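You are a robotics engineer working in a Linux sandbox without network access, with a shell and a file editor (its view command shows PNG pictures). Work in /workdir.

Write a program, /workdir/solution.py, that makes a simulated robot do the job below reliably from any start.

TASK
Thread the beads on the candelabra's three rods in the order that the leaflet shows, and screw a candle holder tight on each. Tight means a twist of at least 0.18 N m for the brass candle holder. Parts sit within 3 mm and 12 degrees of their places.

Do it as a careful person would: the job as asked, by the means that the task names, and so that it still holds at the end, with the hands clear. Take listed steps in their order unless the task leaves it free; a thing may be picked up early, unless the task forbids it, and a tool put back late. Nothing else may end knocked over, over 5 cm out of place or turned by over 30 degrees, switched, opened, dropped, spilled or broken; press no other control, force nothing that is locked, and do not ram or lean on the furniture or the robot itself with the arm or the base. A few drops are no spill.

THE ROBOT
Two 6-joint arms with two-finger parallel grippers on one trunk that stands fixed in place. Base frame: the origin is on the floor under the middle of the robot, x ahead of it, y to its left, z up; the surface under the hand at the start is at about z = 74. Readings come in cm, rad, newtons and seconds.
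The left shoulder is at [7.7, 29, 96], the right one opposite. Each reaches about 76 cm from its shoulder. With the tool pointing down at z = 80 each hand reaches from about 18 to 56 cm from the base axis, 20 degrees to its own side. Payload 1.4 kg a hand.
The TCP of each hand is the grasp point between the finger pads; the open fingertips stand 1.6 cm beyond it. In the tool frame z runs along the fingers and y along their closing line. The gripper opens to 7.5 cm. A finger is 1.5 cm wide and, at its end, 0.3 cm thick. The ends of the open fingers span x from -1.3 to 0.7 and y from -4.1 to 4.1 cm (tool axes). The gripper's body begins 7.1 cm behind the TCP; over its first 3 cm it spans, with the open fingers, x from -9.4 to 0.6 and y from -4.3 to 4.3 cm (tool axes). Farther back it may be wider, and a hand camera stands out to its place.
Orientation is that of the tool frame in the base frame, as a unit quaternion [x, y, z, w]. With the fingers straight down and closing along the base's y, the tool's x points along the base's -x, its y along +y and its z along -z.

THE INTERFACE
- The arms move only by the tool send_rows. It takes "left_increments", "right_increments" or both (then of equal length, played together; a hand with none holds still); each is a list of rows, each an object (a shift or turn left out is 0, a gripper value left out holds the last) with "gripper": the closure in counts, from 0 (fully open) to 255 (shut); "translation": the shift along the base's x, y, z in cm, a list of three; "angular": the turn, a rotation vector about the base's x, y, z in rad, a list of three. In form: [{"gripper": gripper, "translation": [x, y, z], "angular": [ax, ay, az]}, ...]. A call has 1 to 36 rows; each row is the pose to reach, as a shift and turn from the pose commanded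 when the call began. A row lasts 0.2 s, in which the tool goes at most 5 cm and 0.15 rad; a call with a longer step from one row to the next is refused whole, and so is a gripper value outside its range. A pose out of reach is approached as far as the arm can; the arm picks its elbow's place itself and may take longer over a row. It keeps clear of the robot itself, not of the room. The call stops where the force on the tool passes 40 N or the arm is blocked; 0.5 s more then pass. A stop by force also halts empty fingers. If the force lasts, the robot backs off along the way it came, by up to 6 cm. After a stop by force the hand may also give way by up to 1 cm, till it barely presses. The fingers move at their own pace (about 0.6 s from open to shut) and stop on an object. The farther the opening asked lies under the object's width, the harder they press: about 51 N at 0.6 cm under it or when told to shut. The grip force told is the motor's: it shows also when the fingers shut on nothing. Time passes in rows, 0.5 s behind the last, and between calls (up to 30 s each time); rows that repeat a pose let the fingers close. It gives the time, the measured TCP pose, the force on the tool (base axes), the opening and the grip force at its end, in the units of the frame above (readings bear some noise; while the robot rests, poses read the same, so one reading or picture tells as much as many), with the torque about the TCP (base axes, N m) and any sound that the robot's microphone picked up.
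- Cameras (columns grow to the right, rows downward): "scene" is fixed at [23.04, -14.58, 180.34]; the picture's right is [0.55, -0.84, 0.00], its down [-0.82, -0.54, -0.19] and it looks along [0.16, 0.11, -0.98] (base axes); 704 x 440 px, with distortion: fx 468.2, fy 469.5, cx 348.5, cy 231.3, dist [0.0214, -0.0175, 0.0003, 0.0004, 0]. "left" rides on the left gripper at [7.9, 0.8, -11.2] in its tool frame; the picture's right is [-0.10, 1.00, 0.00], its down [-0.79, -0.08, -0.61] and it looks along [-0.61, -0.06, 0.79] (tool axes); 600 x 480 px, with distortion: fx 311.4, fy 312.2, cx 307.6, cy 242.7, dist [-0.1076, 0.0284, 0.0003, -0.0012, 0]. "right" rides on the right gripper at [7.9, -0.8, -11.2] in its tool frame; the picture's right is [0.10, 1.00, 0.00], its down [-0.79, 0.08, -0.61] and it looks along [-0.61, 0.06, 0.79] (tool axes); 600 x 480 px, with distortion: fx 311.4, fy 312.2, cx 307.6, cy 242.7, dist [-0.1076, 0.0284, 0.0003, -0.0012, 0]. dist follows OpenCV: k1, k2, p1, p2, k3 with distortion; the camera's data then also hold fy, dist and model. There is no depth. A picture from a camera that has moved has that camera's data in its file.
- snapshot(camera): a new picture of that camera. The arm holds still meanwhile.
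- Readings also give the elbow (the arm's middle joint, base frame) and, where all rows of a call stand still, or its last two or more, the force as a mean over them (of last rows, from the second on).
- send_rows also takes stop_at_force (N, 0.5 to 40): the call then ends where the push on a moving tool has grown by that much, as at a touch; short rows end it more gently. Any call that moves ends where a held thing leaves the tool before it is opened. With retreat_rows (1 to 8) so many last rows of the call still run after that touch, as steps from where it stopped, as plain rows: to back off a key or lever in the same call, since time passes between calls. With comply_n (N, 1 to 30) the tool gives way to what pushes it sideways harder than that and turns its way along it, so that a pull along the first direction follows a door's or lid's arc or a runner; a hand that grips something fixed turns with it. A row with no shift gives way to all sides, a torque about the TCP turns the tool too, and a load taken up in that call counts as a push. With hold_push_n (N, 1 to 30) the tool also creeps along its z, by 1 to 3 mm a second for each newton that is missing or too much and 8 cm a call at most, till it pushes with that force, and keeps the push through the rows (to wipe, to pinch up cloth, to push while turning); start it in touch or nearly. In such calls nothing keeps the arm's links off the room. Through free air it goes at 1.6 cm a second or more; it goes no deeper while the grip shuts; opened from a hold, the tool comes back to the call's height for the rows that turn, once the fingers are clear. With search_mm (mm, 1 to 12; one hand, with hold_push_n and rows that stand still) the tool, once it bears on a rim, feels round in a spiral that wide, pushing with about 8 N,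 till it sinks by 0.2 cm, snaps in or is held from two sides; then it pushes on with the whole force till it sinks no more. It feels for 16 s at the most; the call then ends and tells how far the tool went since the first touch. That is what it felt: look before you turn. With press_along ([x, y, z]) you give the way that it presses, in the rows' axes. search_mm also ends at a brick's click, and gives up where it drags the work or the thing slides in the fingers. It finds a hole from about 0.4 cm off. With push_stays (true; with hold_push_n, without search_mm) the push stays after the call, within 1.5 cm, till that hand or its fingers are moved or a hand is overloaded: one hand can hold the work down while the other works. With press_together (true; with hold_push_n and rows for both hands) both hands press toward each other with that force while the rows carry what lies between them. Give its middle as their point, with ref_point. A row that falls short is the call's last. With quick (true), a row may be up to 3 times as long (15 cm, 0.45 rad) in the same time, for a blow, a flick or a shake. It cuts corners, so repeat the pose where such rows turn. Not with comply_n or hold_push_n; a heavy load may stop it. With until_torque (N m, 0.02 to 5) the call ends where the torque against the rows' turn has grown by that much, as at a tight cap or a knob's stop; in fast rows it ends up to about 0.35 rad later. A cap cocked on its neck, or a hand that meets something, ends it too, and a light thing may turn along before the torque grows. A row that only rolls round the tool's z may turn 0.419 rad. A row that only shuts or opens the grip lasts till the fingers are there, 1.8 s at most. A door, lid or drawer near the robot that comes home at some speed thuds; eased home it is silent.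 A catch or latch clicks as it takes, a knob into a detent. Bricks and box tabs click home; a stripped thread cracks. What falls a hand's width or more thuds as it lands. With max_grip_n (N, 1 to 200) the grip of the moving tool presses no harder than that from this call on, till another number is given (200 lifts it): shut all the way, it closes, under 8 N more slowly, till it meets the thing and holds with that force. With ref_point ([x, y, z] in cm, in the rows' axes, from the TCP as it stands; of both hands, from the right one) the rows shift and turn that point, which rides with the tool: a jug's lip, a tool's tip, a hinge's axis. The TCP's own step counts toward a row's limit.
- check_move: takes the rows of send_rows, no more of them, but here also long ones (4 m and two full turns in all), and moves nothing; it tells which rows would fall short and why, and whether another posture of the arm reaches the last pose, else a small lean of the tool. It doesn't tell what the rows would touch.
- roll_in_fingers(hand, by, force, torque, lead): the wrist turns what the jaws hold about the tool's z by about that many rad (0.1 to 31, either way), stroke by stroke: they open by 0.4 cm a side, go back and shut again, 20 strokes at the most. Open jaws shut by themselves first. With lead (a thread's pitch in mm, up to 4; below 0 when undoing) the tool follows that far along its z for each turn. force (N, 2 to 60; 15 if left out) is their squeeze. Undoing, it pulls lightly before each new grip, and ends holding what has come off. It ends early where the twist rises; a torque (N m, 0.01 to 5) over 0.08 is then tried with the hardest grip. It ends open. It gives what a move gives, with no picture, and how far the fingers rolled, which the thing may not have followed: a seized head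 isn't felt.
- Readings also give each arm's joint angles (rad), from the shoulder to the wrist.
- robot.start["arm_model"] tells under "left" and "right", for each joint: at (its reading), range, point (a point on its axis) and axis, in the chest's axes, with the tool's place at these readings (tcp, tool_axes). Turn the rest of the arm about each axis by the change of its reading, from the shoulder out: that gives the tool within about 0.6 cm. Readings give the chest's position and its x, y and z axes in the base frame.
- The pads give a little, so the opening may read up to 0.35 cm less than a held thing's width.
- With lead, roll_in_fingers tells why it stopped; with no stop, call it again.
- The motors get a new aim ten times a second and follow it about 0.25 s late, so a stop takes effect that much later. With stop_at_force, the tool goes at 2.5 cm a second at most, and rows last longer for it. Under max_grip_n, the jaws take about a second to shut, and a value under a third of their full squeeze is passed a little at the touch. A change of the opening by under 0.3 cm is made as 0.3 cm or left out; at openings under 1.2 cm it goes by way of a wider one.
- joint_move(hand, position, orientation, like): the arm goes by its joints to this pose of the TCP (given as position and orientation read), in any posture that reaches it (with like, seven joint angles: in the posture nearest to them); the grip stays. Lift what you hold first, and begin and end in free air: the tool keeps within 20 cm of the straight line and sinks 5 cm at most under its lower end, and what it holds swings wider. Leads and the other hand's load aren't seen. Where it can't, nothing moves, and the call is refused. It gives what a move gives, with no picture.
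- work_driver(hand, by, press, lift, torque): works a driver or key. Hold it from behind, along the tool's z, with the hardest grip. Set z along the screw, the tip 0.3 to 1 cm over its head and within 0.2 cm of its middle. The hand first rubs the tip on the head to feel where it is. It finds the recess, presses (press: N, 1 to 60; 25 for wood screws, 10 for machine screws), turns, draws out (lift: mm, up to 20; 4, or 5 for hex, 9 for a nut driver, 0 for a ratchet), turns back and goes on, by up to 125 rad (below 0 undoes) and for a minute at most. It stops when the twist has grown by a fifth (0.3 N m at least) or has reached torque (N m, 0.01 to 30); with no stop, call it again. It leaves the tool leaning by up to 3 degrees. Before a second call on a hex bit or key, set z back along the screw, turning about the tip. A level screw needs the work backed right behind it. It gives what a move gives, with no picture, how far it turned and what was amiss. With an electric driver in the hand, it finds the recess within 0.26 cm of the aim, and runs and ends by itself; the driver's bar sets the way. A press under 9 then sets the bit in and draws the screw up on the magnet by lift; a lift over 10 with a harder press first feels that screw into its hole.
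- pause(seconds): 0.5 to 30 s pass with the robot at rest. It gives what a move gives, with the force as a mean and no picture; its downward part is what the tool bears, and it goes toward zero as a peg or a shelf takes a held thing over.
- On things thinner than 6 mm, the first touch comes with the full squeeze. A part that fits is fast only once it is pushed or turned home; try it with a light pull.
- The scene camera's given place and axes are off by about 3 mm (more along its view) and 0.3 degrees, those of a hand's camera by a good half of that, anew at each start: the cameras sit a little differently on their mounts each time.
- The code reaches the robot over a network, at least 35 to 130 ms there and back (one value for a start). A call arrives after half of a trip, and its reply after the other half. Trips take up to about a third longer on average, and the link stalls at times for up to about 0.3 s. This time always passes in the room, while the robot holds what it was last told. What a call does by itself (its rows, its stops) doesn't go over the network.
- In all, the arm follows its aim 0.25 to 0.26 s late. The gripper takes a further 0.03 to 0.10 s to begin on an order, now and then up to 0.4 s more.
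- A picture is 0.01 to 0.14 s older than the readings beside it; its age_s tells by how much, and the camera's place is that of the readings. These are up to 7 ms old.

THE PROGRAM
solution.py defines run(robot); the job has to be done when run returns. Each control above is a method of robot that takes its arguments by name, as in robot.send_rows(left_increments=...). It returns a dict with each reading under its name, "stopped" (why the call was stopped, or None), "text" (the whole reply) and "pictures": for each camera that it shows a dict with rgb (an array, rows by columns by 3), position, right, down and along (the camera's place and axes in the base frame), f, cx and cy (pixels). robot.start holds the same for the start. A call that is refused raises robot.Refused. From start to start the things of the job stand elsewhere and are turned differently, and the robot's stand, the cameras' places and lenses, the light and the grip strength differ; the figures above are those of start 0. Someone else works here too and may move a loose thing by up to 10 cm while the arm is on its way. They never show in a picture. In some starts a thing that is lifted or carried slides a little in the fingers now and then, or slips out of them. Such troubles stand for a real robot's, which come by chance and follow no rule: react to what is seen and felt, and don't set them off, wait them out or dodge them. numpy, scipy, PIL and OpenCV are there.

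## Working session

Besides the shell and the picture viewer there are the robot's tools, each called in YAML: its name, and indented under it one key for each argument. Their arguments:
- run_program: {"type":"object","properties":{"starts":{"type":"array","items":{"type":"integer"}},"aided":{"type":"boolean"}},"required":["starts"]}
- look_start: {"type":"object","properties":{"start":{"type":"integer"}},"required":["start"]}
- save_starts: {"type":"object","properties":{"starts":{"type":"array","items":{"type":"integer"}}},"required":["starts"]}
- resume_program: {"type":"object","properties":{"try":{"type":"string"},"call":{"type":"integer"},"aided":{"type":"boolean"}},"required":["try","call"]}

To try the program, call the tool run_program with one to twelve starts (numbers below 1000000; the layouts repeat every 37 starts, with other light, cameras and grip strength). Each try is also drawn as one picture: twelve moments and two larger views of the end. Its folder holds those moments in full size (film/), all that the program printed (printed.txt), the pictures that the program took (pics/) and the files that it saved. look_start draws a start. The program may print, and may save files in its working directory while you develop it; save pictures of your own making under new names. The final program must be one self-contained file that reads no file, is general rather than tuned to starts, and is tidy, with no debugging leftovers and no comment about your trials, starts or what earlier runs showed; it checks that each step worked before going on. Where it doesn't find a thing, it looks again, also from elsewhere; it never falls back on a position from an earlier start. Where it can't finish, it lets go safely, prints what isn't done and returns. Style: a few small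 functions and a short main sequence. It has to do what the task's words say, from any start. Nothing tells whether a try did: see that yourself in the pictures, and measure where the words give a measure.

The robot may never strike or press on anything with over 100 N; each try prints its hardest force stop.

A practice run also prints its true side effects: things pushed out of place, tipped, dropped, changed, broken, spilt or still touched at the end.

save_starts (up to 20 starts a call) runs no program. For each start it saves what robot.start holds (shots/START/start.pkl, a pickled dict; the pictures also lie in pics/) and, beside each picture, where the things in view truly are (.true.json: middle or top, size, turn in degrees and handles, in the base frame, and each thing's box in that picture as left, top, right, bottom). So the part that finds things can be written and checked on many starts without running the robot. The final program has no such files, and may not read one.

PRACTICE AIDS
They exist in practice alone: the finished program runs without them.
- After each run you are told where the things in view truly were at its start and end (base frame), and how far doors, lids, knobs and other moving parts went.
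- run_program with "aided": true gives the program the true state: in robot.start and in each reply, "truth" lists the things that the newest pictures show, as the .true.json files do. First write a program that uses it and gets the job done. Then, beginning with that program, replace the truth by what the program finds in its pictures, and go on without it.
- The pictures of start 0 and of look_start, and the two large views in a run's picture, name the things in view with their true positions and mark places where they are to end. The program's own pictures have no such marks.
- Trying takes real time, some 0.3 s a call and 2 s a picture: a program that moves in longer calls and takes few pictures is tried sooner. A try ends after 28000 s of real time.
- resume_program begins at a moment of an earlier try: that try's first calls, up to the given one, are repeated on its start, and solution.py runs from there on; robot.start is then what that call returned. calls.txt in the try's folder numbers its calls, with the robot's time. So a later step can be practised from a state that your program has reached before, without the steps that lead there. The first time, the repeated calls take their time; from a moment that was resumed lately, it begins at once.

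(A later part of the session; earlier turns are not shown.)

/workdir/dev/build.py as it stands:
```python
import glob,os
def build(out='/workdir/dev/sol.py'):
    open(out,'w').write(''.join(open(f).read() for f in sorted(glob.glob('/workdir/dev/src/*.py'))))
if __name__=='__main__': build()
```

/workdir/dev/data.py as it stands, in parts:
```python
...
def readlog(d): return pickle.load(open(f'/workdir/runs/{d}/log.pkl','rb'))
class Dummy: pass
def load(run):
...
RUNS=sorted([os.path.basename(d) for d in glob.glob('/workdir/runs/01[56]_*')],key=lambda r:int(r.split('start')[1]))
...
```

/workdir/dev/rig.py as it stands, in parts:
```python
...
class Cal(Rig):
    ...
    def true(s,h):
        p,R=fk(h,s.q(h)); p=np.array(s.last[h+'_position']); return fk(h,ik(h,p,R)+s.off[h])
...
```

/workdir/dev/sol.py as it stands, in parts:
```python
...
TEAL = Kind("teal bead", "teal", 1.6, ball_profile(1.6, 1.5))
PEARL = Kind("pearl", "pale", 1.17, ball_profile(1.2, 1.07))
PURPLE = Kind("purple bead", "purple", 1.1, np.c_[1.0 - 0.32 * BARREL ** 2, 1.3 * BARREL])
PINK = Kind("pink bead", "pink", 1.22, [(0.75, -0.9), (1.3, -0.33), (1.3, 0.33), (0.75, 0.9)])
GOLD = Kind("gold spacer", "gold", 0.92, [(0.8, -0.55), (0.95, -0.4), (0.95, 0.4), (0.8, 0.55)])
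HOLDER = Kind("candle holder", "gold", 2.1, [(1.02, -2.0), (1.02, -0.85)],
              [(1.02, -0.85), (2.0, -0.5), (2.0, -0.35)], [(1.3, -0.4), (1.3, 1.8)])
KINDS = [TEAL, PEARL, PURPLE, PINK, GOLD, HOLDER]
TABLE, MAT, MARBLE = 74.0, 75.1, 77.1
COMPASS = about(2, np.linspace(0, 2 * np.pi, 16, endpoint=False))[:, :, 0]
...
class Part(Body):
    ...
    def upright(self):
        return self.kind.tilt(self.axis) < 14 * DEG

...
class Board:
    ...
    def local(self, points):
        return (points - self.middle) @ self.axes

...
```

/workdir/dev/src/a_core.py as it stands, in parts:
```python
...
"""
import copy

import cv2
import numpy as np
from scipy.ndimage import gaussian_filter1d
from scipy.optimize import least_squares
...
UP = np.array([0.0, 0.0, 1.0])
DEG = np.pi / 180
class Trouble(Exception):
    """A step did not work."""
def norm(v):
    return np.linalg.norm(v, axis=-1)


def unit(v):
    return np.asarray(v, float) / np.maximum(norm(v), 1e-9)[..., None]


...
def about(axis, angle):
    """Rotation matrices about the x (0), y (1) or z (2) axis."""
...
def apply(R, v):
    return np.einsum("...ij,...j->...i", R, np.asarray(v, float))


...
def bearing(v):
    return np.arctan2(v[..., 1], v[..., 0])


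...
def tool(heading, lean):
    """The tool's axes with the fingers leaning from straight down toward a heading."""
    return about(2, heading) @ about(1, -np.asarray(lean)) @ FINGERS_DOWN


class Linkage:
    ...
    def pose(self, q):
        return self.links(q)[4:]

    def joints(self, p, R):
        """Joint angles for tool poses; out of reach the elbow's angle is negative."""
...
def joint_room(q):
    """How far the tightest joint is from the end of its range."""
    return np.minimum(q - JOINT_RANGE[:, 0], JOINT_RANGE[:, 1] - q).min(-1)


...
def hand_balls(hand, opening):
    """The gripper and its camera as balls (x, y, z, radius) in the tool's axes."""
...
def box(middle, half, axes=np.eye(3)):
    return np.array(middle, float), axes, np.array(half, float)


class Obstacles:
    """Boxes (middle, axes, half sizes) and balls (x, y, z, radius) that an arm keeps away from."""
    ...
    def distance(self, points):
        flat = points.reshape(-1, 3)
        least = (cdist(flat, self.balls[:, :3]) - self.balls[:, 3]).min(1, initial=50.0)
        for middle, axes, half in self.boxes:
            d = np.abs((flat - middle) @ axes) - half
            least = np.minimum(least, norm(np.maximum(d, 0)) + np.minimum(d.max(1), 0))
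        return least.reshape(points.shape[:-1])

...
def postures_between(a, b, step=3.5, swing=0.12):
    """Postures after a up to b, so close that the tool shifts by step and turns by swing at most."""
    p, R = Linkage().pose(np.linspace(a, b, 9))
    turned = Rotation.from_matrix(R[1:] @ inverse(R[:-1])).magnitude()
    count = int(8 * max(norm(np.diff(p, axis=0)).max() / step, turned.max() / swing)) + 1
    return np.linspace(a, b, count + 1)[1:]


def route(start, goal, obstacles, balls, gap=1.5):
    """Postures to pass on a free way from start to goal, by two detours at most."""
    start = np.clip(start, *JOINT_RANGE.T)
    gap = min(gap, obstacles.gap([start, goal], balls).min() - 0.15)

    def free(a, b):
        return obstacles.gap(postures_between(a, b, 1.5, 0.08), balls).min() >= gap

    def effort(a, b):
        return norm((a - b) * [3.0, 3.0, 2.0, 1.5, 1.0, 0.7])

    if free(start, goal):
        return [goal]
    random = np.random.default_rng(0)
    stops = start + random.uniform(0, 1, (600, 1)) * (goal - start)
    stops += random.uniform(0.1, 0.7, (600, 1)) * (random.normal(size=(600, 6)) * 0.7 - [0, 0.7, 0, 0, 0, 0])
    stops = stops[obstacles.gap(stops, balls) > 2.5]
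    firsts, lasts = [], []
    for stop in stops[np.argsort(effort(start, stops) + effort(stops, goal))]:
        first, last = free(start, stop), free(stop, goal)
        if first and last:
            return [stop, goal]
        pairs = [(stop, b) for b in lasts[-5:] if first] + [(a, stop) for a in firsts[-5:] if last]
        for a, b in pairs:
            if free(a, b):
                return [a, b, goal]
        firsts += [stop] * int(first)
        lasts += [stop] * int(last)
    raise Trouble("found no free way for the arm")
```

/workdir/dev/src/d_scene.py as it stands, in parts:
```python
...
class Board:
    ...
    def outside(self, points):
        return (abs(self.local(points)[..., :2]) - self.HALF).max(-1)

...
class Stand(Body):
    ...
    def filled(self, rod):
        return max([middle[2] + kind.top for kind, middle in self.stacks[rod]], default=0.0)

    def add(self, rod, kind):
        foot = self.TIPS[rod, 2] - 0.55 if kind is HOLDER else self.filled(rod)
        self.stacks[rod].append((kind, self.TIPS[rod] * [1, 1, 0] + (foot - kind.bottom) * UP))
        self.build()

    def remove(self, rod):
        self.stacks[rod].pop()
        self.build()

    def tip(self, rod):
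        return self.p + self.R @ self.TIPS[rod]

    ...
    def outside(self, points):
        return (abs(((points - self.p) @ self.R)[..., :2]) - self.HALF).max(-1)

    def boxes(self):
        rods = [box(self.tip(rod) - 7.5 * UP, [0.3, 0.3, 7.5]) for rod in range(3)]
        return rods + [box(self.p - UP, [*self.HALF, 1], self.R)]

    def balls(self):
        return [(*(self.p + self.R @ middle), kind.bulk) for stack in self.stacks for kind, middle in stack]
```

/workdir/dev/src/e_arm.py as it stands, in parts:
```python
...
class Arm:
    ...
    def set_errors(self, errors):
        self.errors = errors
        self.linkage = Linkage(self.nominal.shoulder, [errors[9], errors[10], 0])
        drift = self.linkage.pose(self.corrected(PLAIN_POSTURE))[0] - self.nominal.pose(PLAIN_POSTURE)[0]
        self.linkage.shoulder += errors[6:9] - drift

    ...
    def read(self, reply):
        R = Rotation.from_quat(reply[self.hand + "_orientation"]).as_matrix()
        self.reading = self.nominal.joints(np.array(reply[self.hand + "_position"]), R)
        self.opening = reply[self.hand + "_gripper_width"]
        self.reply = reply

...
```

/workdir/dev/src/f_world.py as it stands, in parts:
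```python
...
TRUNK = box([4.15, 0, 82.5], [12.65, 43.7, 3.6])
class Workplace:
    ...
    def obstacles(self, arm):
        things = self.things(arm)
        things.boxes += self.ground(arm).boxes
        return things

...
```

```bash
cd /workdir && cat dev/src/e_arm.py dev/src/f_world.py; cat dev/rec.py dev/data.py
```

```text
# ---------------------------------------------------------------- driving an arm

class Arm:
    """One arm, driven by its true joint angles.

    Its errors are six joint offsets, the TCP's shift in a plain posture, the shoulder's tilt and the
    camera's shift on its mount.
    """

    def __init__(self, robot, hand):
        self.robot, self.hand, self.wood, self.held = robot, hand, None, None
        self.nominal = Linkage([6.0, 30.0 * SIDE[hand], 96.0])
        self.parked = self.nominal.joints(np.array([24, 30.0 * SIDE[hand], 99]), tool(0, 0.2))
        self.set_errors(USUAL_ERRORS[0])
        self.read(robot.start)
        self.aim = self.reading

    def set_errors(self, errors):
        self.errors = errors
        self.linkage = Linkage(self.nominal.shoulder, [errors[9], errors[10], 0])
        drift = self.linkage.pose(self.corrected(PLAIN_POSTURE))[0] - self.nominal.pose(PLAIN_POSTURE)[0]
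        self.linkage.shoulder += errors[6:9] - drift

    @property
    def q(self):
        return self.corrected(self.reading)

    @property
    def pose(self):
        return self.linkage.pose(self.q)

    def corrected(self, reading):
        return reading + self.errors[:6] + sag(reading + self.errors[:6])

    @property
    def mount(self):
        place, turn = CAMERA_MOUNT[self.hand]
        return place + self.errors[11:], rotation(turn)

    def camera(self, q):
        (p, R), (place, axes) = self.linkage.pose(q), self.mount
        return p + apply(R, place), R @ axes

    def tip_lines(self):
        place, axes = self.mount
        return unit(FINGERTIPS - place) @ axes

    def read(self, reply):
        R = Rotation.from_quat(reply[self.hand + "_orientation"]).as_matrix()
        self.reading = self.nominal.joints(np.array(reply[self.hand + "_position"]), R)
        self.opening = reply[self.hand + "_gripper_width"]
        self.reply = reply

    def view(self):
        return View(self, self.robot.snapshot(camera=self.hand)["pictures"][self.hand])

    def send(self, postures, opening=None, **options):
        """Command true postures, one to a row. Tells whether a torque stop ended the move."""
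        aims = np.asarray(postures) - self.errors[:6] - sag(postures)
        for begin in range(0, len(aims), 36):
            batch = aims[begin:begin + 36]
            (p0, R0), (p, R) = self.nominal.pose(self.aim), self.nominal.pose(batch)
            rows = [{"translation": shift.tolist(), "angular": turn.tolist()}
                    for shift, turn in zip(p - p0, Rotation.from_matrix(R @ R0.T).as_rotvec())]
            if opening is not None:
                rows[0]["gripper"] = int(round(255 * (1 - np.clip(opening / 7.5, 0, 1))))
            self.read(self.robot.send_rows(**{self.hand + "_increments": rows}, **options))
            stopped = self.reply["stopped"] or next((key for key in self.reply if "out of reach" in key), None)
            self.aim = self.reading if stopped else batch[-1]
            if stopped and "until_torque" in options and "torque" in stopped:
                return True
            if stopped:
                raise Trouble(f"the {self.hand} arm stopped: {stopped}")
        return False

    def go(self, stops, step=3.5, **options):
        stops = [self.corrected(self.aim)] + list(stops)
        self.send(np.vstack([postures_between(a, b, step) for a, b in zip(stops, stops[1:])]), **options)

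    def joints(self, p, R):
        q = self.linkage.joints(p, R)
        if joint_room(q).min() < -0.08:
            raise Trouble(f"a pose is out of the {self.hand} arm's reach")
        return q

    def slide(self, p, R, step=1.5):
        """Go straight to a pose; the command keeps the lead that friction and load now ask of it."""
        start = self.pose[0]
        way = self.joints(np.linspace(start, p, int(norm(p - start) / 2) + 2)[1:], R)
        self.go(way + self.corrected(self.aim) - self.q, step)

    def settle(self, p, R, within=0.1, tries=5):
        for _ in range(tries):
            if norm(self.pose[0] - p) > within:
                self.slide(p, R)

    def grip(self, opening):
        self.send([self.corrected(self.aim)] * (1 if opening else 2), opening)

    def balls(self, opening=None):
        """The hand as balls, with the part that it holds."""
        balls = hand_balls(self.hand, opening or self.opening)
        return np.vstack([balls, [*self.held.p, self.held.kind.bulk]]) if self.held else balls


# ---------------------------------------------------------------- the workplace and how it is surveyed

LOOKOUTS = [(28, 100, 5, 0.1, 0.4), (34, 100, 32, 0, -0.1), (36, 102, 28, -0.45, 0.05),
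            (26, 99, 5, -0.45, -0.85), (32, 99, 8, -0.9, -0.5), (38, 100, 35, -0.85, -0.65)]  # reach, z, lean, yaw, heading
TRUNK = box([4.15, 0, 82.5], [12.65, 43.7, 3.6])


class Workplace:
    """The arms, and all that they have seen."""

    def __init__(self, robot):
        self.arms = [Arm(robot, hand) for hand in SIDE]
        self.board, self.stand, self.parts = None, Stand(), []
        self.random = np.random.default_rng(0)
        self.failures = []

    def things(self, arm, leaving=()):
        """What an arm keeps clear of, apart from the table and the board."""
        other = self.arms[1 - self.arms.index(arm)]
        centres, radii = other.linkage.balls(other.parked, hand_balls(other.hand, 7.5)[::4])
        balls = [*np.c_[centres[0], radii + 5], *[(*arm.linkage.shoulder[:2], z, 5) for z in (88, 93, 98)]]
        balls += [(*part.p, part.kind.bulk) for part in self.parts if part not in leaving]
        if not self.board:
            return Obstacles(arm.linkage, [TRUNK], balls)
        return Obstacles(arm.linkage, [TRUNK] + self.board.furniture + self.stand.boxes(), balls + self.stand.balls())

    def ground(self, arm, balls=()):
        return Obstacles(arm.linkage, self.board.ground if self.board else [], balls)

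    def obstacles(self, arm):
        things = self.things(arm)
        things.boxes += self.ground(arm).boxes
        return things

    def travel(self, arm, q, opening=None):
        """Take an arm to a posture by a free way, with the other arm parked."""
        for other in self.arms:
            if other is not arm:
                self.park(other)
        self.move(arm, q, opening)

    def move(self, arm, q, opening=None):
        balls = arm.balls(max(arm.opening, opening or 0))
        arm.go(route(arm.q, q, self.obstacles(arm), balls, 2.5), opening=opening)

    def park(self, arm):
        if norm(arm.q - arm.parked) > 0.1:
            self.move(arm, arm.parked)

    def pictures(self, arm, postures):
        """A picture from each posture, taken in a handy order."""
        views, postures = [], list(postures)
        while postures:
            self.travel(arm, postures.pop(norm(postures - arm.q).argmin()), None if arm.held else 7.5)
            views.append(arm.view())
        return views

    def overview(self, arm):
        reach, z, lean, yaw, heading = np.transpose(LOOKOUTS) * [[1], [1], [DEG], [SIDE[arm.hand]], [SIDE[arm.hand]]]
        p = arm.nominal.shoulder * [1, 1, 0] + np.c_[reach * np.cos(yaw), reach * np.sin(yaw), z]
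        return self.pictures(arm, arm.linkage.joints(p, tool(heading, lean)))

    def viewpoints(self, arm, targets, count=1500):
        """Free postures from which the camera has a clear view of one of the targets."""
        targets = np.array(targets)[self.random.integers(len(targets), size=count)]
        R = tool(bearing(targets - arm.linkage.shoulder) + self.random.uniform(-1.2, 1.2, count),
                 self.random.uniform(-25, 45, count) * DEG)
        place, axes = arm.mount
        sight = apply(R, axes @ unit([0, -0.42, 1])) * self.random.uniform(17, 28, (count, 1))
        q = arm.linkage.joints(targets - sight - apply(R, place), R)
        obstacles = self.obstacles(arm)
        hidden = obstacles.distance(targets - sight * np.linspace(0.17, 0.6, 9)[:, None, None]).min(0) < 0.5
        return q[(obstacles.gap(q, arm.balls(7.5)) > 3) & (joint_room(q) > 0.1) & ~hidden]

    def close_views(self, arm, postures, count):
        """Pictures from some of the postures, as unlike each other as can be."""
        chosen = list(postures[:1])
        while 0 < len(chosen) < min(count, len(postures)):
            chosen.append(postures[cdist(postures, chosen).min(1).argmax()])
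        return self.pictures(arm, chosen)

    def loose_parts(self, seen):
        parts = []
        for group, place in seen.groups(0.02, 2):
            kind, level = seen.kind_of(group), self.board.level(place)
            lies_free = abs(place[2] - level - kind.top) < 1.1 and self.board.outside(place) < 22 and self.stand.outside(place) > 0
            often = len(group) > 3 or 3 * len(group) > sum(view.shows(place) for view in seen.views)
            if lies_free and often and all(norm(place - part.p) > kind.radius + part.kind.radius for part in parts):
                part, agreement = examine(seen, group, place, level)
                parts += [part] * int(agreement > 0.4)
        return parts

    def survey(self):
        """Find everything. The first survey also calibrates the arms."""
        views = [view for arm in sorted(self.arms, key=lambda arm: -norm(arm.q - arm.parked)) for view in self.overview(arm)]
        first = not self.board
        if first:
            for arm in self.arms:
                arm.wood = wood_tint([view for view in views if view.arm is arm])
            calibrate(self.arms, Sightings(views), (0.15, 0.1, 0.06, 0.03, 0.02))
        board = self.board or Board(views)
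        self.stand.find(views, board)
        self.board = board
        self.parts = self.loose_parts(Sightings(views))
        targets = [part.p for part in self.parts] + [self.stand.p + self.stand.R @ [x, y, 0] for x in (-6, 6) for y in (-13, 13)]
        for arm in sorted(self.arms, key=lambda arm: -norm(arm.q - arm.parked)):
            views += self.close_views(arm, self.viewpoints(arm, targets), 10 if first else 4)
        seen = Sightings(views)
        if first:
            calibrate(self.arms, seen, (0.03, 0.02, 0.012), board)
        self.stand.find(views, board)
        self.parts = self.loose_parts(seen)

    def inspect(self, part):
        """Look from several sides at where a part should be, and note what lies there."""
        arm, postures = max(((arm, self.viewpoints(arm, [part.p])) for arm in self.arms), key=lambda found: len(found[1]))
        found = self.loose_parts(Sightings(self.close_views(arm, postures, 4)))
        kept = [old for old in self.parts if old is not part]
        found = [new for new in found if norm(new.p - part.p) < 4 or all(norm(new.p - old.p) > 1.5 for old in kept)]
        self.parts = found + [old for old in kept if all(norm(new.p - old.p) > 1.5 for new in found)]
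"""a recording stand-in for the robot"""
import pickle,numpy as np,time
class Rec:
    def __init__(s,robot):
        s.robot=robot; s.start=robot.start; s.Refused=robot.Refused; s.log=[]; s.note('start',{},robot.start)
    def note(s,name,kw,r):
        d={k:v for k,v in r.items() if k not in('pictures','arm_model')}
        d['pictures']={c:{a:b for a,b in p.items() if a!='rgb'} for c,p in r.get('pictures',{}).items()}
        s.log.append(dict(n=len(s.log),name=name,kw=kw,r=d,last=None,cmd=None))
    def __getattr__(s,name):
        def f(**kw):
            r=getattr(s.robot,name)(**kw); s.note(name,kw,r); return r
        return f
    def save(s): pickle.dump(s.log,open('log.pkl','wb'))
import pickle,glob,os,cv2,numpy as np,sys
sys.path.insert(0,'/workdir/dev')
import sol
from sol import *
np.set_printoptions(precision=3,suppress=True,linewidth=200)
def readlog(d): return pickle.load(open(f'/workdir/runs/{d}/log.pkl','rb'))
class Dummy: pass
def load(run):
    L=readlog(run); r=Dummy(); r.start=L[0]['r']; arms={h:Arm(r,h) for h in SIDE}; V=[]
    F={c:sorted(glob.glob(f'/workdir/runs/{run}/pics/*_{c}.png'),key=lambda f:int(os.path.basename(f).split('_')[0])) for c in('left','right','scene')}
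    n={c:sum(c in e['r']['pictures'] for e in L) for c in F}
    last=None
    for e in L:
        if 'time_s' in e['r']: last=e['r']
        for c,p in e['r']['pictures'].items():
            if e['name']=='start' and len(F[c])<n[c]: continue
            f=F[c].pop(0)
            if c=='scene' or e['name']=='start': continue
            v=View(arms[c],dict(p,rgb=cv2.imread(f)[...,::-1].copy())); v.truth=e['r'].get('truth'); v.file=f; v.n=e['n']; v.last=last; V.append(v)
    return arms,V,L
def sheet(ims,cols,name,scale=1):
    h,w=ims[0].shape[:2]
    ims=[cv2.resize(i,(w,h)) if i.shape[:2]!=(h,w) else i for i in ims]
    while len(ims)%cols: ims.append(np.zeros_like(ims[0]))
    m=np.vstack([np.hstack(ims[i:i+cols]) for i in range(0,len(ims),cols)])
    if scale!=1: m=cv2.resize(m,None,fx=scale,fy=scale,interpolation=cv2.INTER_CUBIC if scale>1 else cv2.INTER_AREA)
    cv2.imwrite('/workdir/pics/'+name+'.png',m[...,::-1])
def kind(n): return [k for k in ('teal','pearl','purple','pink','gold','base','holder',n) if k in n][0]
RUNS=sorted([os.path.basename(d) for d in glob.glob('/workdir/runs/01[56]_*')],key=lambda r:int(r.split('start')[1]))
def calibrated(run):
    arms,V,L=load(run); E,W,b,R,t,base=pickle.load(open('/workdir/dev/scene.pkl','rb'))[run]
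    for a,e,w in zip(arms.values(),E,W): a.set_errors(e); a.wood=w
    for v in V: v.place()
    T=[]
    for v in V[::-1]:
        for u in v.truth:
            c=R.inv().apply(u['centre']-t)
            if not any(u['name']==w['name'] and norm(c-w['c'])<1 for w in T): T.append(dict(u,c=c))
    return arms,V,b,base,T
def drawfit(v,body,size=None,scale=3,hiding=(),text=None,box=None):
    f=body.rim(v,3,hiding)
    if not f: return np.zeros((size or 100,size or 100,3),np.uint8)
    P,N=f[:2]; o,c=nearest_edges(*f[2:]); u=v.project(P)
    if box is None:
        m=(u.min(0)+u.max(0))/2; r=max(np.ptp(u,axis=0).max()/2+6,12); box=(m[0]-r,m[1]-r,2*r,2*r)
    if size: scale=size/box[2]
    M=np.array([[scale,0,-box[0]*scale],[0,scale,-box[1]*scale]]); im=np.uint8(cv2.warpAffine(v.rgb,M,(int(round(box[2]*scale)),int(round(box[3]*scale))),flags=cv2.INTER_CUBIC).clip(0,255))
    for a,oo,cc in zip(u,o,c):
        x=tuple((((a-box[:2])*scale)*16).round().astype(int).tolist()); cv2.circle(im,x,10,(0,255,0) if cc*(abs(oo)<1)>.5 else (255,0,0),-1,cv2.LINE_AA,4)
    if text: cv2.putText(im,text,(2,12),0,.42,(255,255,255),1)
    return im
def workplace(run):
    arms,V,b,base,T=calibrated(run); r=Dummy(); r.start=readlog(run)[0]['r']; w=Workplace(r); w.arms=list(arms.values())
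    w.board=Board(V[:12]); w.stand.find(V,w.board); return w,V,T
```

View /workdir/start0/pics/000_scene.png

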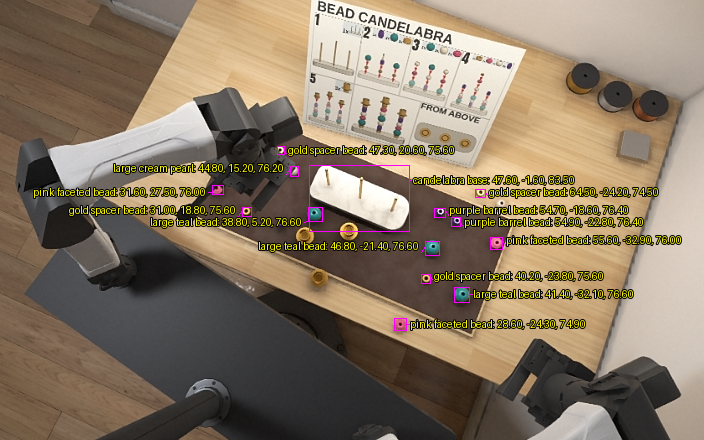

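```bash
cd /workdir && cat dev/t_parts.py; cat solution.py; ls runs | tail -50; ls pics | tail -40
```

```text
from data import *
import time
out={}; S={k.name:[] for k in KINDS}
for run in RUNS:
    w,V,T=workplace(run); seen=Sightings(V); t0=time.time(); w.parts=w.loose_parts(seen); s=''
    for p in w.parts:
        m=[u for u in T if norm(u['c']-p.p)<1.5 and kind(u['name']) in p.kind.name]
        if m and m[0]['tilt']==0: S[p.kind.name].append(p.p-m[0]['c'])
        if not p.upright or (m and m[0]['tilt'] not in (0,180)): s+=' %s %s/%d'%(p.kind.name[:4],m[0]['tilt'] if m else None,p.kind.tilt(p.axis)/DEG)
    print(run,'%.1f'%(time.time()-t0),[sum(p.kind is k for p in w.parts) for k in KINDS],s)
    out[run]=([a.errors for a in w.arms],w.board,w.stand.p,w.stand.R,[(KINDS.index(p.kind),p.p,p.axis) for p in w.parts])
pickle.dump(out,open('world.pkl','wb'))
for k,s in S.items():
    if s: print(k,np.mean(s,0),np.std(s,0))
import sys,pickle; sys.path.insert(0,'/workdir/dev')
from sol import *
def run(robot):
    rng=np.random.default_rng(0); log=[]
    for h in SIDE:
        a=Arm(robot,h); s=SIDE[h]
        for P,head,lean in (([40,22,99],-.2,.3),([48,10,99],-.6,.65),([30,38,90],.5,.1)):
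            p=np.array(P)*[1,s,1.]; R=tool(head*s,lean)
            for k in range(25):
                if k: p=p+rng.normal(size=3)*rng.choice([.1,.3,1.])*[1,1,.5]
                q=a.linkage.joints(p,R); before=a.q; aim0=a.corrected(a.aim)
                st=a.go([q]); q1=a.q
                if k%5==0: a.read(robot.pause(seconds=1.))
                log.append((h,k,before,aim0,q,q1,a.q,st,a.reply[h+'_ft_force']))
        a.go([a.linkage.joints(np.array([24,30.*s,99]),tool(0,.2))])
    pickle.dump(log,open('fr.pkl','wb'))
002_start1
004_start0
005_start0
005_start5
006_start5
007_start5
008_start5
009_start5
010_start5
011_start5
012_start5
013_start5
014_start0
014_start11
014_start12
015_start0
015_start1
015_start2
016_start14
016_start15
016_start18
016_start19
016_start22
016_start25
016_start3
016_start36
016_start7
016_start8
017_start18
017_start36
a.png
b.png
leaf0.png
m0.png
m1.png
m2.png
m3.png
r9.png
```

```bash
cd /workdir/dev && python3 build.py && python3 - <<'E'
import json,glob,collections
for s in range(37):
    T=json.load(open(glob.glob(f'/workdir/shots/{s}/**/*scene*.true.json',recursive=True)[0]))
    T=T if isinstance(T,list) else T.get('things',T)
    print(s,len(T),[(u['name'].split()[-2][:5]+u['name'].split()[-1][:2],u['tilt'],[round(c) for c in u['centre'][:2]],u['centre'][2]) for u in T if u.get('tilt',0) not in(0,180)])
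E
python3 t_parts.py
```

```text
0 16 []
1 16 [('creampe', 120, [28, 56], 75.2)]
2 16 [('spacebe', 50, [26, 1], 75.0)]
3 16 [('facetbe', 56, [66, -29], 75.3), ('facetbe', 25, [34, -26], 75.1)]
4 16 []
5 16 []
6 16 [('creampe', 100, [50, 34], 75.2), ('spacebe', 52, [35, 14], 75.0)]
7 16 []
8 16 []
9 16 []
10 16 []
11 16 [('facetbe', 55, [29, -34], 75.3), ('creampe', 100, [33, 29], 75.2)]
12 16 []
13 16 [('creampe', 60, [34, 31], 75.2)]
14 16 [('facetbe', 55, [27, 50], 75.3)]
15 16 []
16 16 [('facetbe', 55, [25, -26], 75.3)]
17 16 []
18 16 []
19 16 []
20 16 [('barrebe', 96, [53, -41], 75.0), ('creampe', 141, [56, 15], 75.2)]
21 16 [('creampe', 80, [37, 41], 75.2), ('creampe', 120, [53, 41], 75.2)]
22 16 []
23 16 [('spacebe', 30, [51, -21], 74.9), ('facetbe', 90, [39, 40], 75.3)]
24 16 [('spacebe', 136, [54, -6], 74.9)]
25 16 [('spacebe', 90, [26, 4], 74.9)]
26 16 []
27 16 [('creampe', 120, [31, 40], 75.2), ('creampe', 120, [20, 17], 75.2), ('facetbe', 56, [50, 38], 75.3)]
28 16 [('spacebe', 46, [34, -5], 75.0)]
29 16 [('tealbe', 33, [62, -39], 75.6)]
30 16 []
31 16 [('creampe', 80, [52, 33], 75.2), ('creampe', 2, [64, 23], 75.1)]
32 16 []
33 16 []
34 16 []
35 16 [('facetbe', 34, [56, -48], 75.2)]
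36 16 [('barrebe', 84, [72, -25], 75.0)]
015_start0 1.7 [3, 4, 3, 3, 4, 3] 
015_start1 1.6 [3, 4, 3, 3, 4, 3]  pear 120/52
015_start2 1.6 [3, 4, 3, 3, 4, 3]  gold 50/45
016_start3 1.8 [3, 4, 3, 3, 4, 3]  pear 0/37 pink 56/67 pink 25/0
016_start7 1.1 [3, 4, 3, 3, 4, 3]  cand 56/59
016_start8 1.1 [3, 4, 3, 3, 4, 3] 
016_start14 2.1 [3, 4, 3, 3, 4, 3]  cand None/52 pink 55/60
016_start15 1.3 [3, 4, 3, 3, 4, 3]  cand None/119 cand None/52
016_start18 1.6 [3, 4, 3, 3, 4, 3]  pear 0/45
016_start19 1.8 [3, 4, 3, 3, 4, 3]  cand None/52
016_start22 1.8 [3, 4, 3, 3, 4, 3]  cand None/127
016_start25 1.7 [3, 3, 3, 3, 4, 3]  gold 90/90
016_start36 1.4 [3, 4, 3, 3, 4, 3]  purp 84/82
teal bead [-0.023 -0.021 -0.069] [0.058 0.063 0.06 ]
pearl [-0.043 -0.019 -0.139] [0.121 0.082 0.143]
purple bead [-0.005 -0.002 -0.067] [0.077 0.052 0.06 ]
pink bead [-0.019 -0.013 -0.105] [0.061 0.062 0.104]
gold spacer [-0.044 -0.034 -0.048] [0.073 0.063 0.09 ]
candle holder [-0.092  0.102 -0.104] [0. 0. 0.]
```

```bash
cd /workdir/dev && python3 - <<'E'
import re
def sub(f,a,b):
    s=open('src/'+f).read(); assert s.count(a)==1,(f,a,s.count(a)); open('src/'+f,'w').write(s.replace(a,b))
sub('a_core.py','''    gap = min(gap, obstacles.gap([start, goal], balls).min() - 0.15)

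    def free(a, b):
        return obstacles.gap(postures_between(a, b, 1.5, 0.08), balls).min() >= gap
''','''    ends, end_gaps = obstacles.linkage.pose([start, goal])[0], obstacles.gap([start, goal], balls)

    def free(a, b):
        way = postures_between(a, b, 1.5, 0.08)
        near_ends = (end_gaps - 0.4 + 0.15 * cdist(obstacles.linkage.pose(way)[0], ends)).min(1)
        return (obstacles.gap(way, balls) >= np.minimum(gap, near_ends)).all()
''')
sub('d_scene.py','''    def boxes(self):
        rods = [box(self.tip(rod) - 7.5 * UP, [0.3, 0.3, 7.5]) for rod in range(3)]
        return rods + [box(self.p - UP, [*self.HALF, 1], self.R)]

    def balls(self):
        return [(*(self.p + self.R @ middle), kind.bulk) for stack in self.stacks for kind, middle in stack]
''','''    def boxes(self, rods):
        return [box(self.p - UP, [*self.HALF, 1], self.R)] + [box(self.tip(rod) - 7.5 * UP, [0.3, 0.3, 7.5]) for rod in rods]

    def balls(self, rods):
        return [(*(self.p + self.R @ middle), kind.bulk) for rod in rods for kind, middle in self.stacks[rod]]

    def topmost(self, rod):
        kind, middle = self.stacks[rod][-1]
        return Part(kind, self.p + self.R @ middle, UP)
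''')
sub('f_world.py','''    def things(self, arm, leaving=()):
        """What an arm keeps clear of, apart from the table and the board."""
''','''    def things(self, arm, but=None):
        """What an arm keeps clear of, apart from the table, the board and one part or rod."""
''')
sub('f_world.py','''if part not in leaving]''','''if part is not but]''')
sub('f_world.py','''        return Obstacles(arm.linkage, [TRUNK] + self.board.furniture + self.stand.boxes(), balls + self.stand.balls())
''','''        rods = [rod for rod in range(3) if rod != but]
        return Obstacles(arm.linkage, [TRUNK] + self.board.furniture + self.stand.boxes(rods), balls + self.stand.balls(rods))
''')
E
cat > src/g_plan.py <<'E'


# ---------------------------------------------------------------- choosing how to take and place a part

HEADINGS = np.arange(-180, 180, 7.5) * DEG
LEANS = np.arange(-35, 51, 5) * DEG
GRID = tool(*np.meshgrid(HEADINGS, LEANS))
CUP, STEM = 0.9, -1.45  # where along its axis a candle holder is gripped
PAST_FINGERS = slice(64, None)


def strain(q, gap):
    """What a posture costs: more the nearer it is to obstacles and to the joints' ends."""
    room = joint_room(q)
    cost = 0.08 / np.maximum(room, 0.01) + 1 / np.clip(gap, 0.01, 4) + 0.1 * (q[..., 4:] ** 2).sum(-1)
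    return np.where((room > 0.02) & (gap > 0.25), cost, np.inf)


def cheapest(costs):
    return np.unravel_index(np.argmin(costs), np.shape(costs))


def way_out(R):
    return unit(UP - R[..., 2])


def upward(kind, axis):
    """A part's axis in the tool's axes; of a bead, the end that points back toward the wrist."""
    return axis if kind is HOLDER else axis * np.where(axis[..., 2:] > 0, -1, 1)


def lean_for(axis):
    """The tool's lean at which an axis in the tool's axes stands upright."""
    return np.arctan2(-axis[..., 0], -axis[..., 2])


def tilt_cost(kind, leans):
    """What it costs to set a part down at each of the LEANS, if it stands upright at these leans."""
    tilt = kind.tilt(about(1, np.asarray(leans)[..., None] - LEANS)[..., 2])
    return np.where(tilt < 8 * DEG, 4 * tilt, 4 + 4 * tilt)


def stroke_costs(costs):
    """From the costs of the HEADINGS, those of turning through 2 to 6 of them to either side."""
    return np.array([maximum_filter1d(costs, 2 * half + 1, mode="wrap") + 8 / half for half in range(2, 7)])


class Planner(Workplace):
    def bad_luck(self, p, R):
        """A cost for tool poses like those at which something has failed."""
        return sum((norm(p - at) < 5) * (0.7 + 3 * (norm(norm(R - axes)) < 0.45)) for at, axes in self.failures)

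    def grips(self, arm, part, R, handle, but=None):
        """The TCP's places for gripping a part with tool axes R, and their costs."""
        balls = hand_balls(arm.hand, 2 * (1.3 if handle else part.kind.radius) + 1.6)
        dish = [(*(part.p + part.R @ (1.6 * spoke - 0.75 * UP)), 0.4) for spoke in COMPASS if handle]
        ground, things = self.ground(arm, dish), self.things(arm, part if but is None else but)
        inward = R[..., 2] - 0.35 * R[..., 2, 0:1] * R[..., 0]
        p = part.p + handle * part.axis - 0.4 * inward
        backing = np.zeros(p.shape[:-1])
        for _ in range(3):
            gap = ground.gap(arm.linkage.joints(p - backing[..., None] * inward, R), balls[balls[:, 2] > -0.5])
            backing += np.clip(0.22 - gap, 0, 0.6)
        p = p - backing[..., None] * inward
        q = arm.linkage.joints(p + np.multiply.outer([0, 2, 5], way_out(R)), R)
        gap = np.minimum(things.gap(q, balls), ground.gap(q, balls[PAST_FINGERS]))
        return p, np.where(backing < 0.98, strain(q, gap).max(0) + 0.5 * backing + self.bad_luck(p, R), np.inf)

    def rod_costs(self, arm, kind, rod, R, middle):
        """The TCP's places for holding a part's foot on a rod's tip, and what threading it so costs."""
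        balls, things = hand_balls(arm.hand, 2 * min(kind.radius, 1.6) + 1.2), self.things(arm, rod)
        p = self.stand.tip(rod) - kind.bottom * UP - apply(R, middle)
        depth = 0.4 if kind is HOLDER else min(self.stand.TIPS[rod, 2] - self.stand.filled(rod), 5.0)
        q = arm.linkage.joints(np.add.outer([1.0, -min(depth, 1.8), -depth], p[..., 2])[..., None] * UP + p * [1, 1, 0], R)
        above, entered, lowered = strain(q, things.gap(q, balls))
        cost = np.maximum(above, entered) + 0.3 * np.minimum(lowered, 5) + 1.5 * (np.arcsin(-R[..., 2, 0]) - 20 * DEG) ** 2
        return p, cost + self.bad_luck(p, R)

    def onward_costs(self, kind, rod):
        """For each arm, what it costs to thread a part that was taken upright at each of the LEANS."""
        middle = [0, 0, 0.7] - (kind is HOLDER) * CUP * GRID[..., 2, :]
        costs = {arm: self.rod_costs(arm, kind, rod, GRID, middle)[1] for arm in self.arms}
        return {arm: (stroke_costs(cost).min(0) if kind is HOLDER else cost).min(1) for arm, cost in costs.items()}

    def free_spots(self, count=12):
        spots = self.board.middle + MAT * UP + self.random.uniform(-1, 1, (300, 3)) * [11, 31, 0] @ self.board.axes.T
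        room = np.minimum(self.things(self.arms[0]).distance(spots + UP), self.stand.outside(spots))
        return spots[np.argsort(room < 4.5, kind="stable")[:count]]

    def relay_costs(self, kind, onward):
        """Free spots, and for each arm what it costs to set a part down on them and take it on from there."""
        spots, costs = self.free_spots(), {arm: [] for arm in self.arms}
        for spot in spots:
            part = Part(kind, spot - kind.bottom * UP, UP)
            grips = {arm: self.grips(arm, part, GRID, CUP * (kind is HOLDER))[1] for arm in self.arms}
            after = min((grips[arm] + onward[arm][:, None]).min() for arm in self.arms)
            for arm in self.arms:
                costs[arm].append(grips[arm] + min(after, 30))
        return spots, {arm: np.array(cost) for arm, cost in costs.items()}

    def choices(self, parts, onward, relays=None):
        """The cheapest grip for each part, arm and handle: (cost, arm, part, tool axes, handle)."""
        for part, arm in itertools.product(parts, self.arms):
            for handle in (CUP, STEM)[:2 - part.upright] if part.kind is HOLDER else (0,):
                costs = self.grips(arm, part, GRID, handle)[1]
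                if relays:
                    axis = part.axis @ GRID
                    across = abs(axis[..., 1])
                    setting = relays[1][arm].min((0, 2)) + tilt_cost(part.kind, lean_for(axis))
                    costs = costs + setting.min(-1) + 12 * np.minimum(across, 0.8) + 2
                else:
                    costs = costs + onward[arm][:, None]
                yield costs.min(), arm, part, GRID[cheapest(costs)], handle

    def choose(self, kind, rod):
        """The best grip on a part of a kind for a rod, and the relays if it must be set down on the way."""
        parts, onward, relays = [part for part in self.parts if part.kind is kind], self.onward_costs(kind, rod), None
        best = min(self.choices([part for part in parts if part.upright], onward), key=itemgetter(0), default=[np.inf])
        if best[0] > 12:
            relays = self.relay_costs(kind, onward)
            other = min(self.choices(parts, onward, relays), key=itemgetter(0), default=[np.inf])
            best, relays = (other, relays) if other[0] < best[0] else (best, None)
        if best[0] == np.inf:
            raise Trouble(f"found no {kind.name} that can be taken")
        return best, relays


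LEFT, MIDDLE, RIGHT = range(3)
ORDER = [(GOLD, [LEFT, MIDDLE, RIGHT]), (TEAL, [LEFT, RIGHT]), (PURPLE, [MIDDLE]),
         (PINK, [LEFT, RIGHT]), (PEARL, [LEFT, MIDDLE, RIGHT]), (TEAL, [MIDDLE]),
         (PURPLE, [LEFT, RIGHT]), (PEARL, [MIDDLE]), (PINK, [MIDDLE]), (GOLD, [MIDDLE]),
         (HOLDER, [LEFT, RIGHT, MIDDLE])]
E
python3 - <<'E'
f='/workdir/dev/src/a_core.py'; s=open(f).read()
s=s.replace("import copy\n","import copy\nimport itertools\nfrom operator import itemgetter\n").replace("import gaussian_filter1d","import gaussian_filter1d, maximum_filter1d")
open(f,'w').write(s)
E
cat > t_plan.py <<'E'
from data import *
import time
W=pickle.load(open('world.pkl','rb'))
for run in RUNS:
    if len(sys.argv)>1 and run.split('start')[1] not in sys.argv[1:]: continue
    r=Dummy(); r.start=readlog(run)[0]['r']; w=Planner(r); E,w.board,w.stand.p,w.stand.R,P=W[run]
    for a,e in zip(w.arms,E): a.set_errors(e)
    w.parts=[Part(KINDS[k],p,a) for k,p,a in P]; t0=time.time(); s=''
    for kind,rods in ORDER:
        for rod in rods:
            try:
                (c,arm,part,R,h),rel=w.choose(kind,rod)
                s+=' %s%d:%s%d/%.1f%s'%(kind.name[:2],rod,arm.hand[0],round(np.arcsin(-R[2,0])/DEG),c,'*' if rel else '')
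                w.parts.remove(part)
            except Trouble as t: s+=' [%s %s]'%(t,[p.p for p in w.parts if p.kind is kind])
            w.stand.add(rod,kind)
    print(run,'%.0fs'%(time.time()-t0),s,flush=True)
E
python3 build.py && python3 t_plan.py
```

```text
015_start0 25s  go0:r25/1.4 go1:l30/1.5 go2:r30/1.6 te0:r30/1.0 te2:r25/0.9 pu1:r25/1.0 pi0:r30/1.1 pi2:r25/1.6 pe0:r35/1.1 pe1:l35/1.2 pe2:l30/1.6 te1:r30/1.2 pu0:r25/1.4 pu2:r30/0.8 pe1:l25/1.4 pi1:l25/1.6 go1:r45/1.7 ca0:l25/2.4 ca2:r30/2.4 ca1:r35/2.6
015_start1 31s  go0:l20/1.3 go1:l25/1.7 go2:l30/1.5 te0:l20/1.1 te2:l20/1.2 pu1:l25/0.8 pi0:l20/1.1 pi2:r30/1.1 pe0:l35/1.3 pe1:l15/1.4 pe2:l15/1.5 te1:l20/1.3 pu0:l20/0.8 pu2:l20/1.7 pe1:l35/5.0* pi1:l20/1.2 go1:r45/2.0 ca0:l15/2.4 ca2:l20/2.9 ca1:l10/3.6
015_start2 28s  go0:l30/1.5 go1:r25/1.4 go2:r15/1.7 te0:r30/0.9 te2:r30/1.0 pu1:r25/0.9 pi0:r25/1.1 pi2:r30/1.1 pe0:l25/1.0 pe1:l30/1.4 pe2:r15/1.7 te1:r25/1.0 pu0:r30/1.0 pu2:r20/1.0 pe1:l30/1.6 pi1:l30/1.3 [found no gold spacer that can be taken [array([25.606,  1.068, 74.824])]] ca0:l30/2.4 ca2:r30/2.4 ca1:l40/2.8
016_start3 28s  go0:l25/1.4 go1:r30/1.8 go2:r25/1.6 te0:r35/1.0 te2:r30/0.9 pu1:r30/0.9 pi0:l25/1.4 pi2:r30/2.5 pe0:l25/1.2 pe1:r30/1.1 pe2:r35/1.2 te1:r30/0.9 pu0:r35/1.2 pu2:r30/1.4 pe1:l10/4.5* pi1:r45/11.2* go1:l45/2.2 ca0:l30/2.4 ca2:r30/2.4 ca1:r40/2.6
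016_start7 44s  go0:l30/1.7 go1:r25/1.8 go2:r10/1.8 te0:r25/1.0 te2:l40/1.5 pu1:r25/0.9 pi0:r25/1.2 pi2:l20/1.3 pe0:l10/1.4 pe1:r25/1.4 pe2:l20/1.5 te1:l25/2.0 pu0:r25/1.0 pu2:r35/1.3 pe1:l-15/2.6 pi1:l35/1.2 [found no gold spacer that can be taken [array([17.207, 15.944, 75.327])]] ca0:l20/2.3 ca2:l25/2.9 ca1:r-15/5.7*
016_start8 28s  go0:l25/1.4 go1:r25/1.5 go2:r15/1.5 te0:l25/1.1 te2:r25/1.0 pu1:r30/0.8 pi0:r30/1.2 pi2:r25/1.1 pe0:l25/0.9 pe1:r25/1.0 pe2:l20/1.1 te1:l35/1.2 pu0:l30/1.0 pu2:l20/1.3 pe1:l20/2.1 pi1:l25/1.1 go1:l20/2.6 ca0:l35/2.8 ca2:l20/2.6 ca1:r40/2.6
016_start14 35s  go0:l30/1.4 go1:l25/1.4 go2:r40/1.7 te0:l25/0.9 te2:r40/1.2 pu1:l25/0.9 pi0:l30/1.1 pi2:l20/1.3 pe0:l25/0.9 pe1:l30/1.0 pe2:l25/1.4 te1:l25/1.2 pu0:l30/1.0 pu2:l20/1.2 pe1:l20/1.4 pi1:l-20/4.8* [found no gold spacer that can be taken [array([29.309, 29.77 , 75.398])]] ca0:l20/2.5 ca2:l30/2.5 ca1:r10/6.7*
016_start15 26s  go0:l25/1.3 go1:l30/1.3 go2:l35/1.5 te0:l25/1.0 te2:r40/1.1 pu1:l25/1.2 pi0:l30/1.1 pi2:l30/1.5 pe0:l25/0.9 pe1:l25/1.2 pe2:r40/1.2 te1:r45/1.5 pu0:l40/1.3 pu2:r40/1.2 pe1:l25/1.5 pi1:l40/1.3 go1:r45/1.6 ca0:l30/2.6 ca2:l10/8.1* ca1:l10/15.7*
016_start18 25s  go0:l45/1.7 go1:r40/1.5 go2:r30/1.4 te0:l45/1.3 te2:r30/1.0 pu1:r40/1.1 pi0:l45/1.5 pi2:r35/1.3 pe0:l45/1.4 pe1:r40/1.6 pe2:l20/4.5* te1:r40/1.4 pu0:r45/1.4 pu2:r35/1.9 pe1:l40/11.3* pi1:l35/4.7* [found no gold spacer that can be taken [array([69.924,  3.29 , 75.632])]] ca0:r50/3.6 ca2:r40/2.6 ca1:r50/3.1
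016_start19 20s  go0:r30/1.5 go1:r25/1.6 go2:r20/1.4 te0:l40/1.0 te2:r25/0.9 pu1:r35/0.9 pi0:r30/1.2 pi2:r25/1.2 pe0:r35/1.1 pe1:l45/1.6 pe2:l50/2.5 te1:r25/1.2 pu0:r30/1.0 pu2:r20/1.1 pe1:l45/1.6 pi1:l45/1.7 go1:l45/2.1 ca0:r35/2.6 ca2:r35/2.5 ca1:l20/6.1*
016_start22 26s  go0:l30/1.3 go1:l25/1.4 go2:l25/2.0 te0:l30/0.9 te2:l40/1.2 pu1:l35/1.0 pi0:l20/1.4 pi2:l35/1.5 pe0:l20/1.1 pe1:l45/1.4 pe2:l25/1.5 te1:l25/1.1 pu0:l25/1.1 pu2:r45/1.4 pe1:l25/1.5 pi1:l35/1.1 go1:r45/5.8* ca0:l25/2.4 ca2:l25/2.6 ca1:l0/16.3*
016_start25 33s  go0:l20/1.6 go1:l35/1.6 go2:r25/1.8 te0:l20/1.0 te2:r25/1.0 pu1:r35/1.0 pi0:r40/1.4 pi2:l20/1.5 pe0:l25/1.1 pe1:r30/1.0 pe2:l25/1.3 te1:l40/1.2 pu0:l25/1.2 pu2:r25/0.9 [found no pearl that can be taken []] pi1:r30/1.4 go1:r0/13.3* ca0:l25/2.3 ca2:r30/2.4 ca1:r45/2.7
016_start36 19s  go0:l30/1.5 go1:r35/1.5 go2:r30/1.6 te0:l30/0.9 te2:r30/0.9 pu1:r35/1.0 pi0:r40/1.3 pi2:r30/1.2 pe0:r40/1.2 pe1:l35/1.3 pe2:r40/1.4 te1:r35/1.1 pu0:l25/1.1 pu2:r45/10.3* pe1:l40/1.2 pi1:r45/1.5 go1:l40/1.7 ca0:l35/2.5 ca2:r35/2.6 ca1:r45/2.9
```

```bash
cd /workdir/dev && cat > t_plan2.py <<'E'
from data import *
W=pickle.load(open('world.pkl','rb'))
for st,xy in ((2,(25.6,1)),(7,(17.2,16)),(14,(29.3,29.8)),(18,(69.9,3.3))):
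    run=[r for r in RUNS if r.endswith('start%d'%st)][0]
    r=Dummy(); r.start=readlog(run)[0]['r']; w=Planner(r); E,w.board,w.stand.p,w.stand.R,P=W[run]
    for a,e in zip(w.arms,E): a.set_errors(e)
    w.parts=[Part(KINDS[k],p,a) for k,p,a in P]
    part=min(w.parts,key=lambda p:norm(p.p[:2]-xy)); print(st,part.p,part.axis,'board',w.board.local(part.p),w.board.outside(part.p),'stand',(part.p-w.stand.p)@w.stand.R,w.stand.p,bearing(w.stand.R[:,0]))
    print('  near',sorted([(round(norm(p.p-part.p),1),p.kind.name) for p in w.parts])[1:4])
    for arm in w.arms:
        R=GRID; p,c=w.grips(arm,part,R,0); balls=hand_balls(arm.hand,3.5)
        q=arm.linkage.joints(p + np.multiply.outer([0, 2, 5], way_out(R)), R); ok=joint_room(q).min(0)>.02
        back=np.einsum('...i,...i',part.p-p,R[...,2])
        g1=w.things(arm,part).gap(q,balls).min(0); g2=w.ground(arm).gap(q,balls[64:]).min(0)
        print('  ',arm.hand,'reach',ok.sum(),'depth ok',(ok&(back<1.38)).sum(),'min depth',back[ok].min(initial=9),'things',(ok&(g1>.25)).sum(),g1[ok].max(initial=-9),'ground',(ok&(g2>.25)).sum(),'all but depth',back[ok&(g1>.25)&(g2>.25)].min(initial=9),np.isfinite(c).sum())
E
python3 t_plan2.py
```

```text
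2 [25.606  1.068 74.824] [ 0.696  0.123 -0.707] board [-15.287   7.066  74.824] 0.7867963402200893 stand [-19.752   7.172  -2.276] [46.  -4.  77.1] 0.10471975511965978
  near [(np.float64(9.2), 'purple bead'), (np.float64(10.7), 'candle holder'), (np.float64(11.4), 'candle holder')]
   left reach 467 depth ok 0 min depth 1.388493144964873 things 248 4.5063780501079815 ground 467 all but depth 1.600873035451201 0
   right reach 466 depth ok 0 min depth 1.4107838456840025 things 234 4.62116702341128 ground 466 all but depth 1.6008730354511869 0
7 [17.207 15.944 75.327] [0. 0. 1.] board [-13.352  14.622  75.327] -1.1483893723106071 stand [-17.375  14.105  -1.773] [37.   5.5 77.1] 0.1963495408493621
  near [(np.float64(8.8), 'teal bead'), (np.float64(9.6), 'candle holder'), (np.float64(11.3), 'purple bead')]
   left reach 363 depth ok 0 min depth 1.4887474843281516 things 1 0.28448901310255226 ground 363 all but depth 1.6450328063265784 0
   right reach 376 depth ok 0 min depth 1.4887474843281376 things 0 0.14511673329060593 ground 376 all but depth 9.0 0
14 [29.309 29.77  75.398] [0. 0. 1.] board [-13.084  15.541  75.398] -1.4157969864048585 stand [-17.489  15.789  -1.702] [50.  18.5 77.1] 0.2356194490192345
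  near [(np.float64(7.4), 'teal bead'), (np.float64(7.7), 'purple bead'), (np.float64(9.2), 'candle holder')]
   left reach 416 depth ok 0 min depth 1.4171527322931647 things 344 3.874892982718963 ground 416 all but depth 1.4171527322931647 0
   right reach 41 depth ok 0 min depth 1.4395924604487544 things 0 -2.1513232259552755 ground 41 all but depth 9.0 0
18 [69.924  3.29  75.632] [0. 0. 1.] board [11.451 11.239 75.632] -3.048913913504082 stand [ 7.282 11.065 -1.468] [61.  -6.5 77.1] -0.15707963267948966
  near [(np.float64(8.8), 'pearl'), (np.float64(15.4), 'candle holder'), (np.float64(15.7), 'purple bead')]
   left reach 3 depth ok 0 min depth 1.5999999999999814 things 1 0.41060929776120836 ground 3 all but depth 2.2000000000000024 0
   right reach 0 depth ok 0 min depth 9.0 things 0 -9.0 ground 0 all but depth 9.0 0
```

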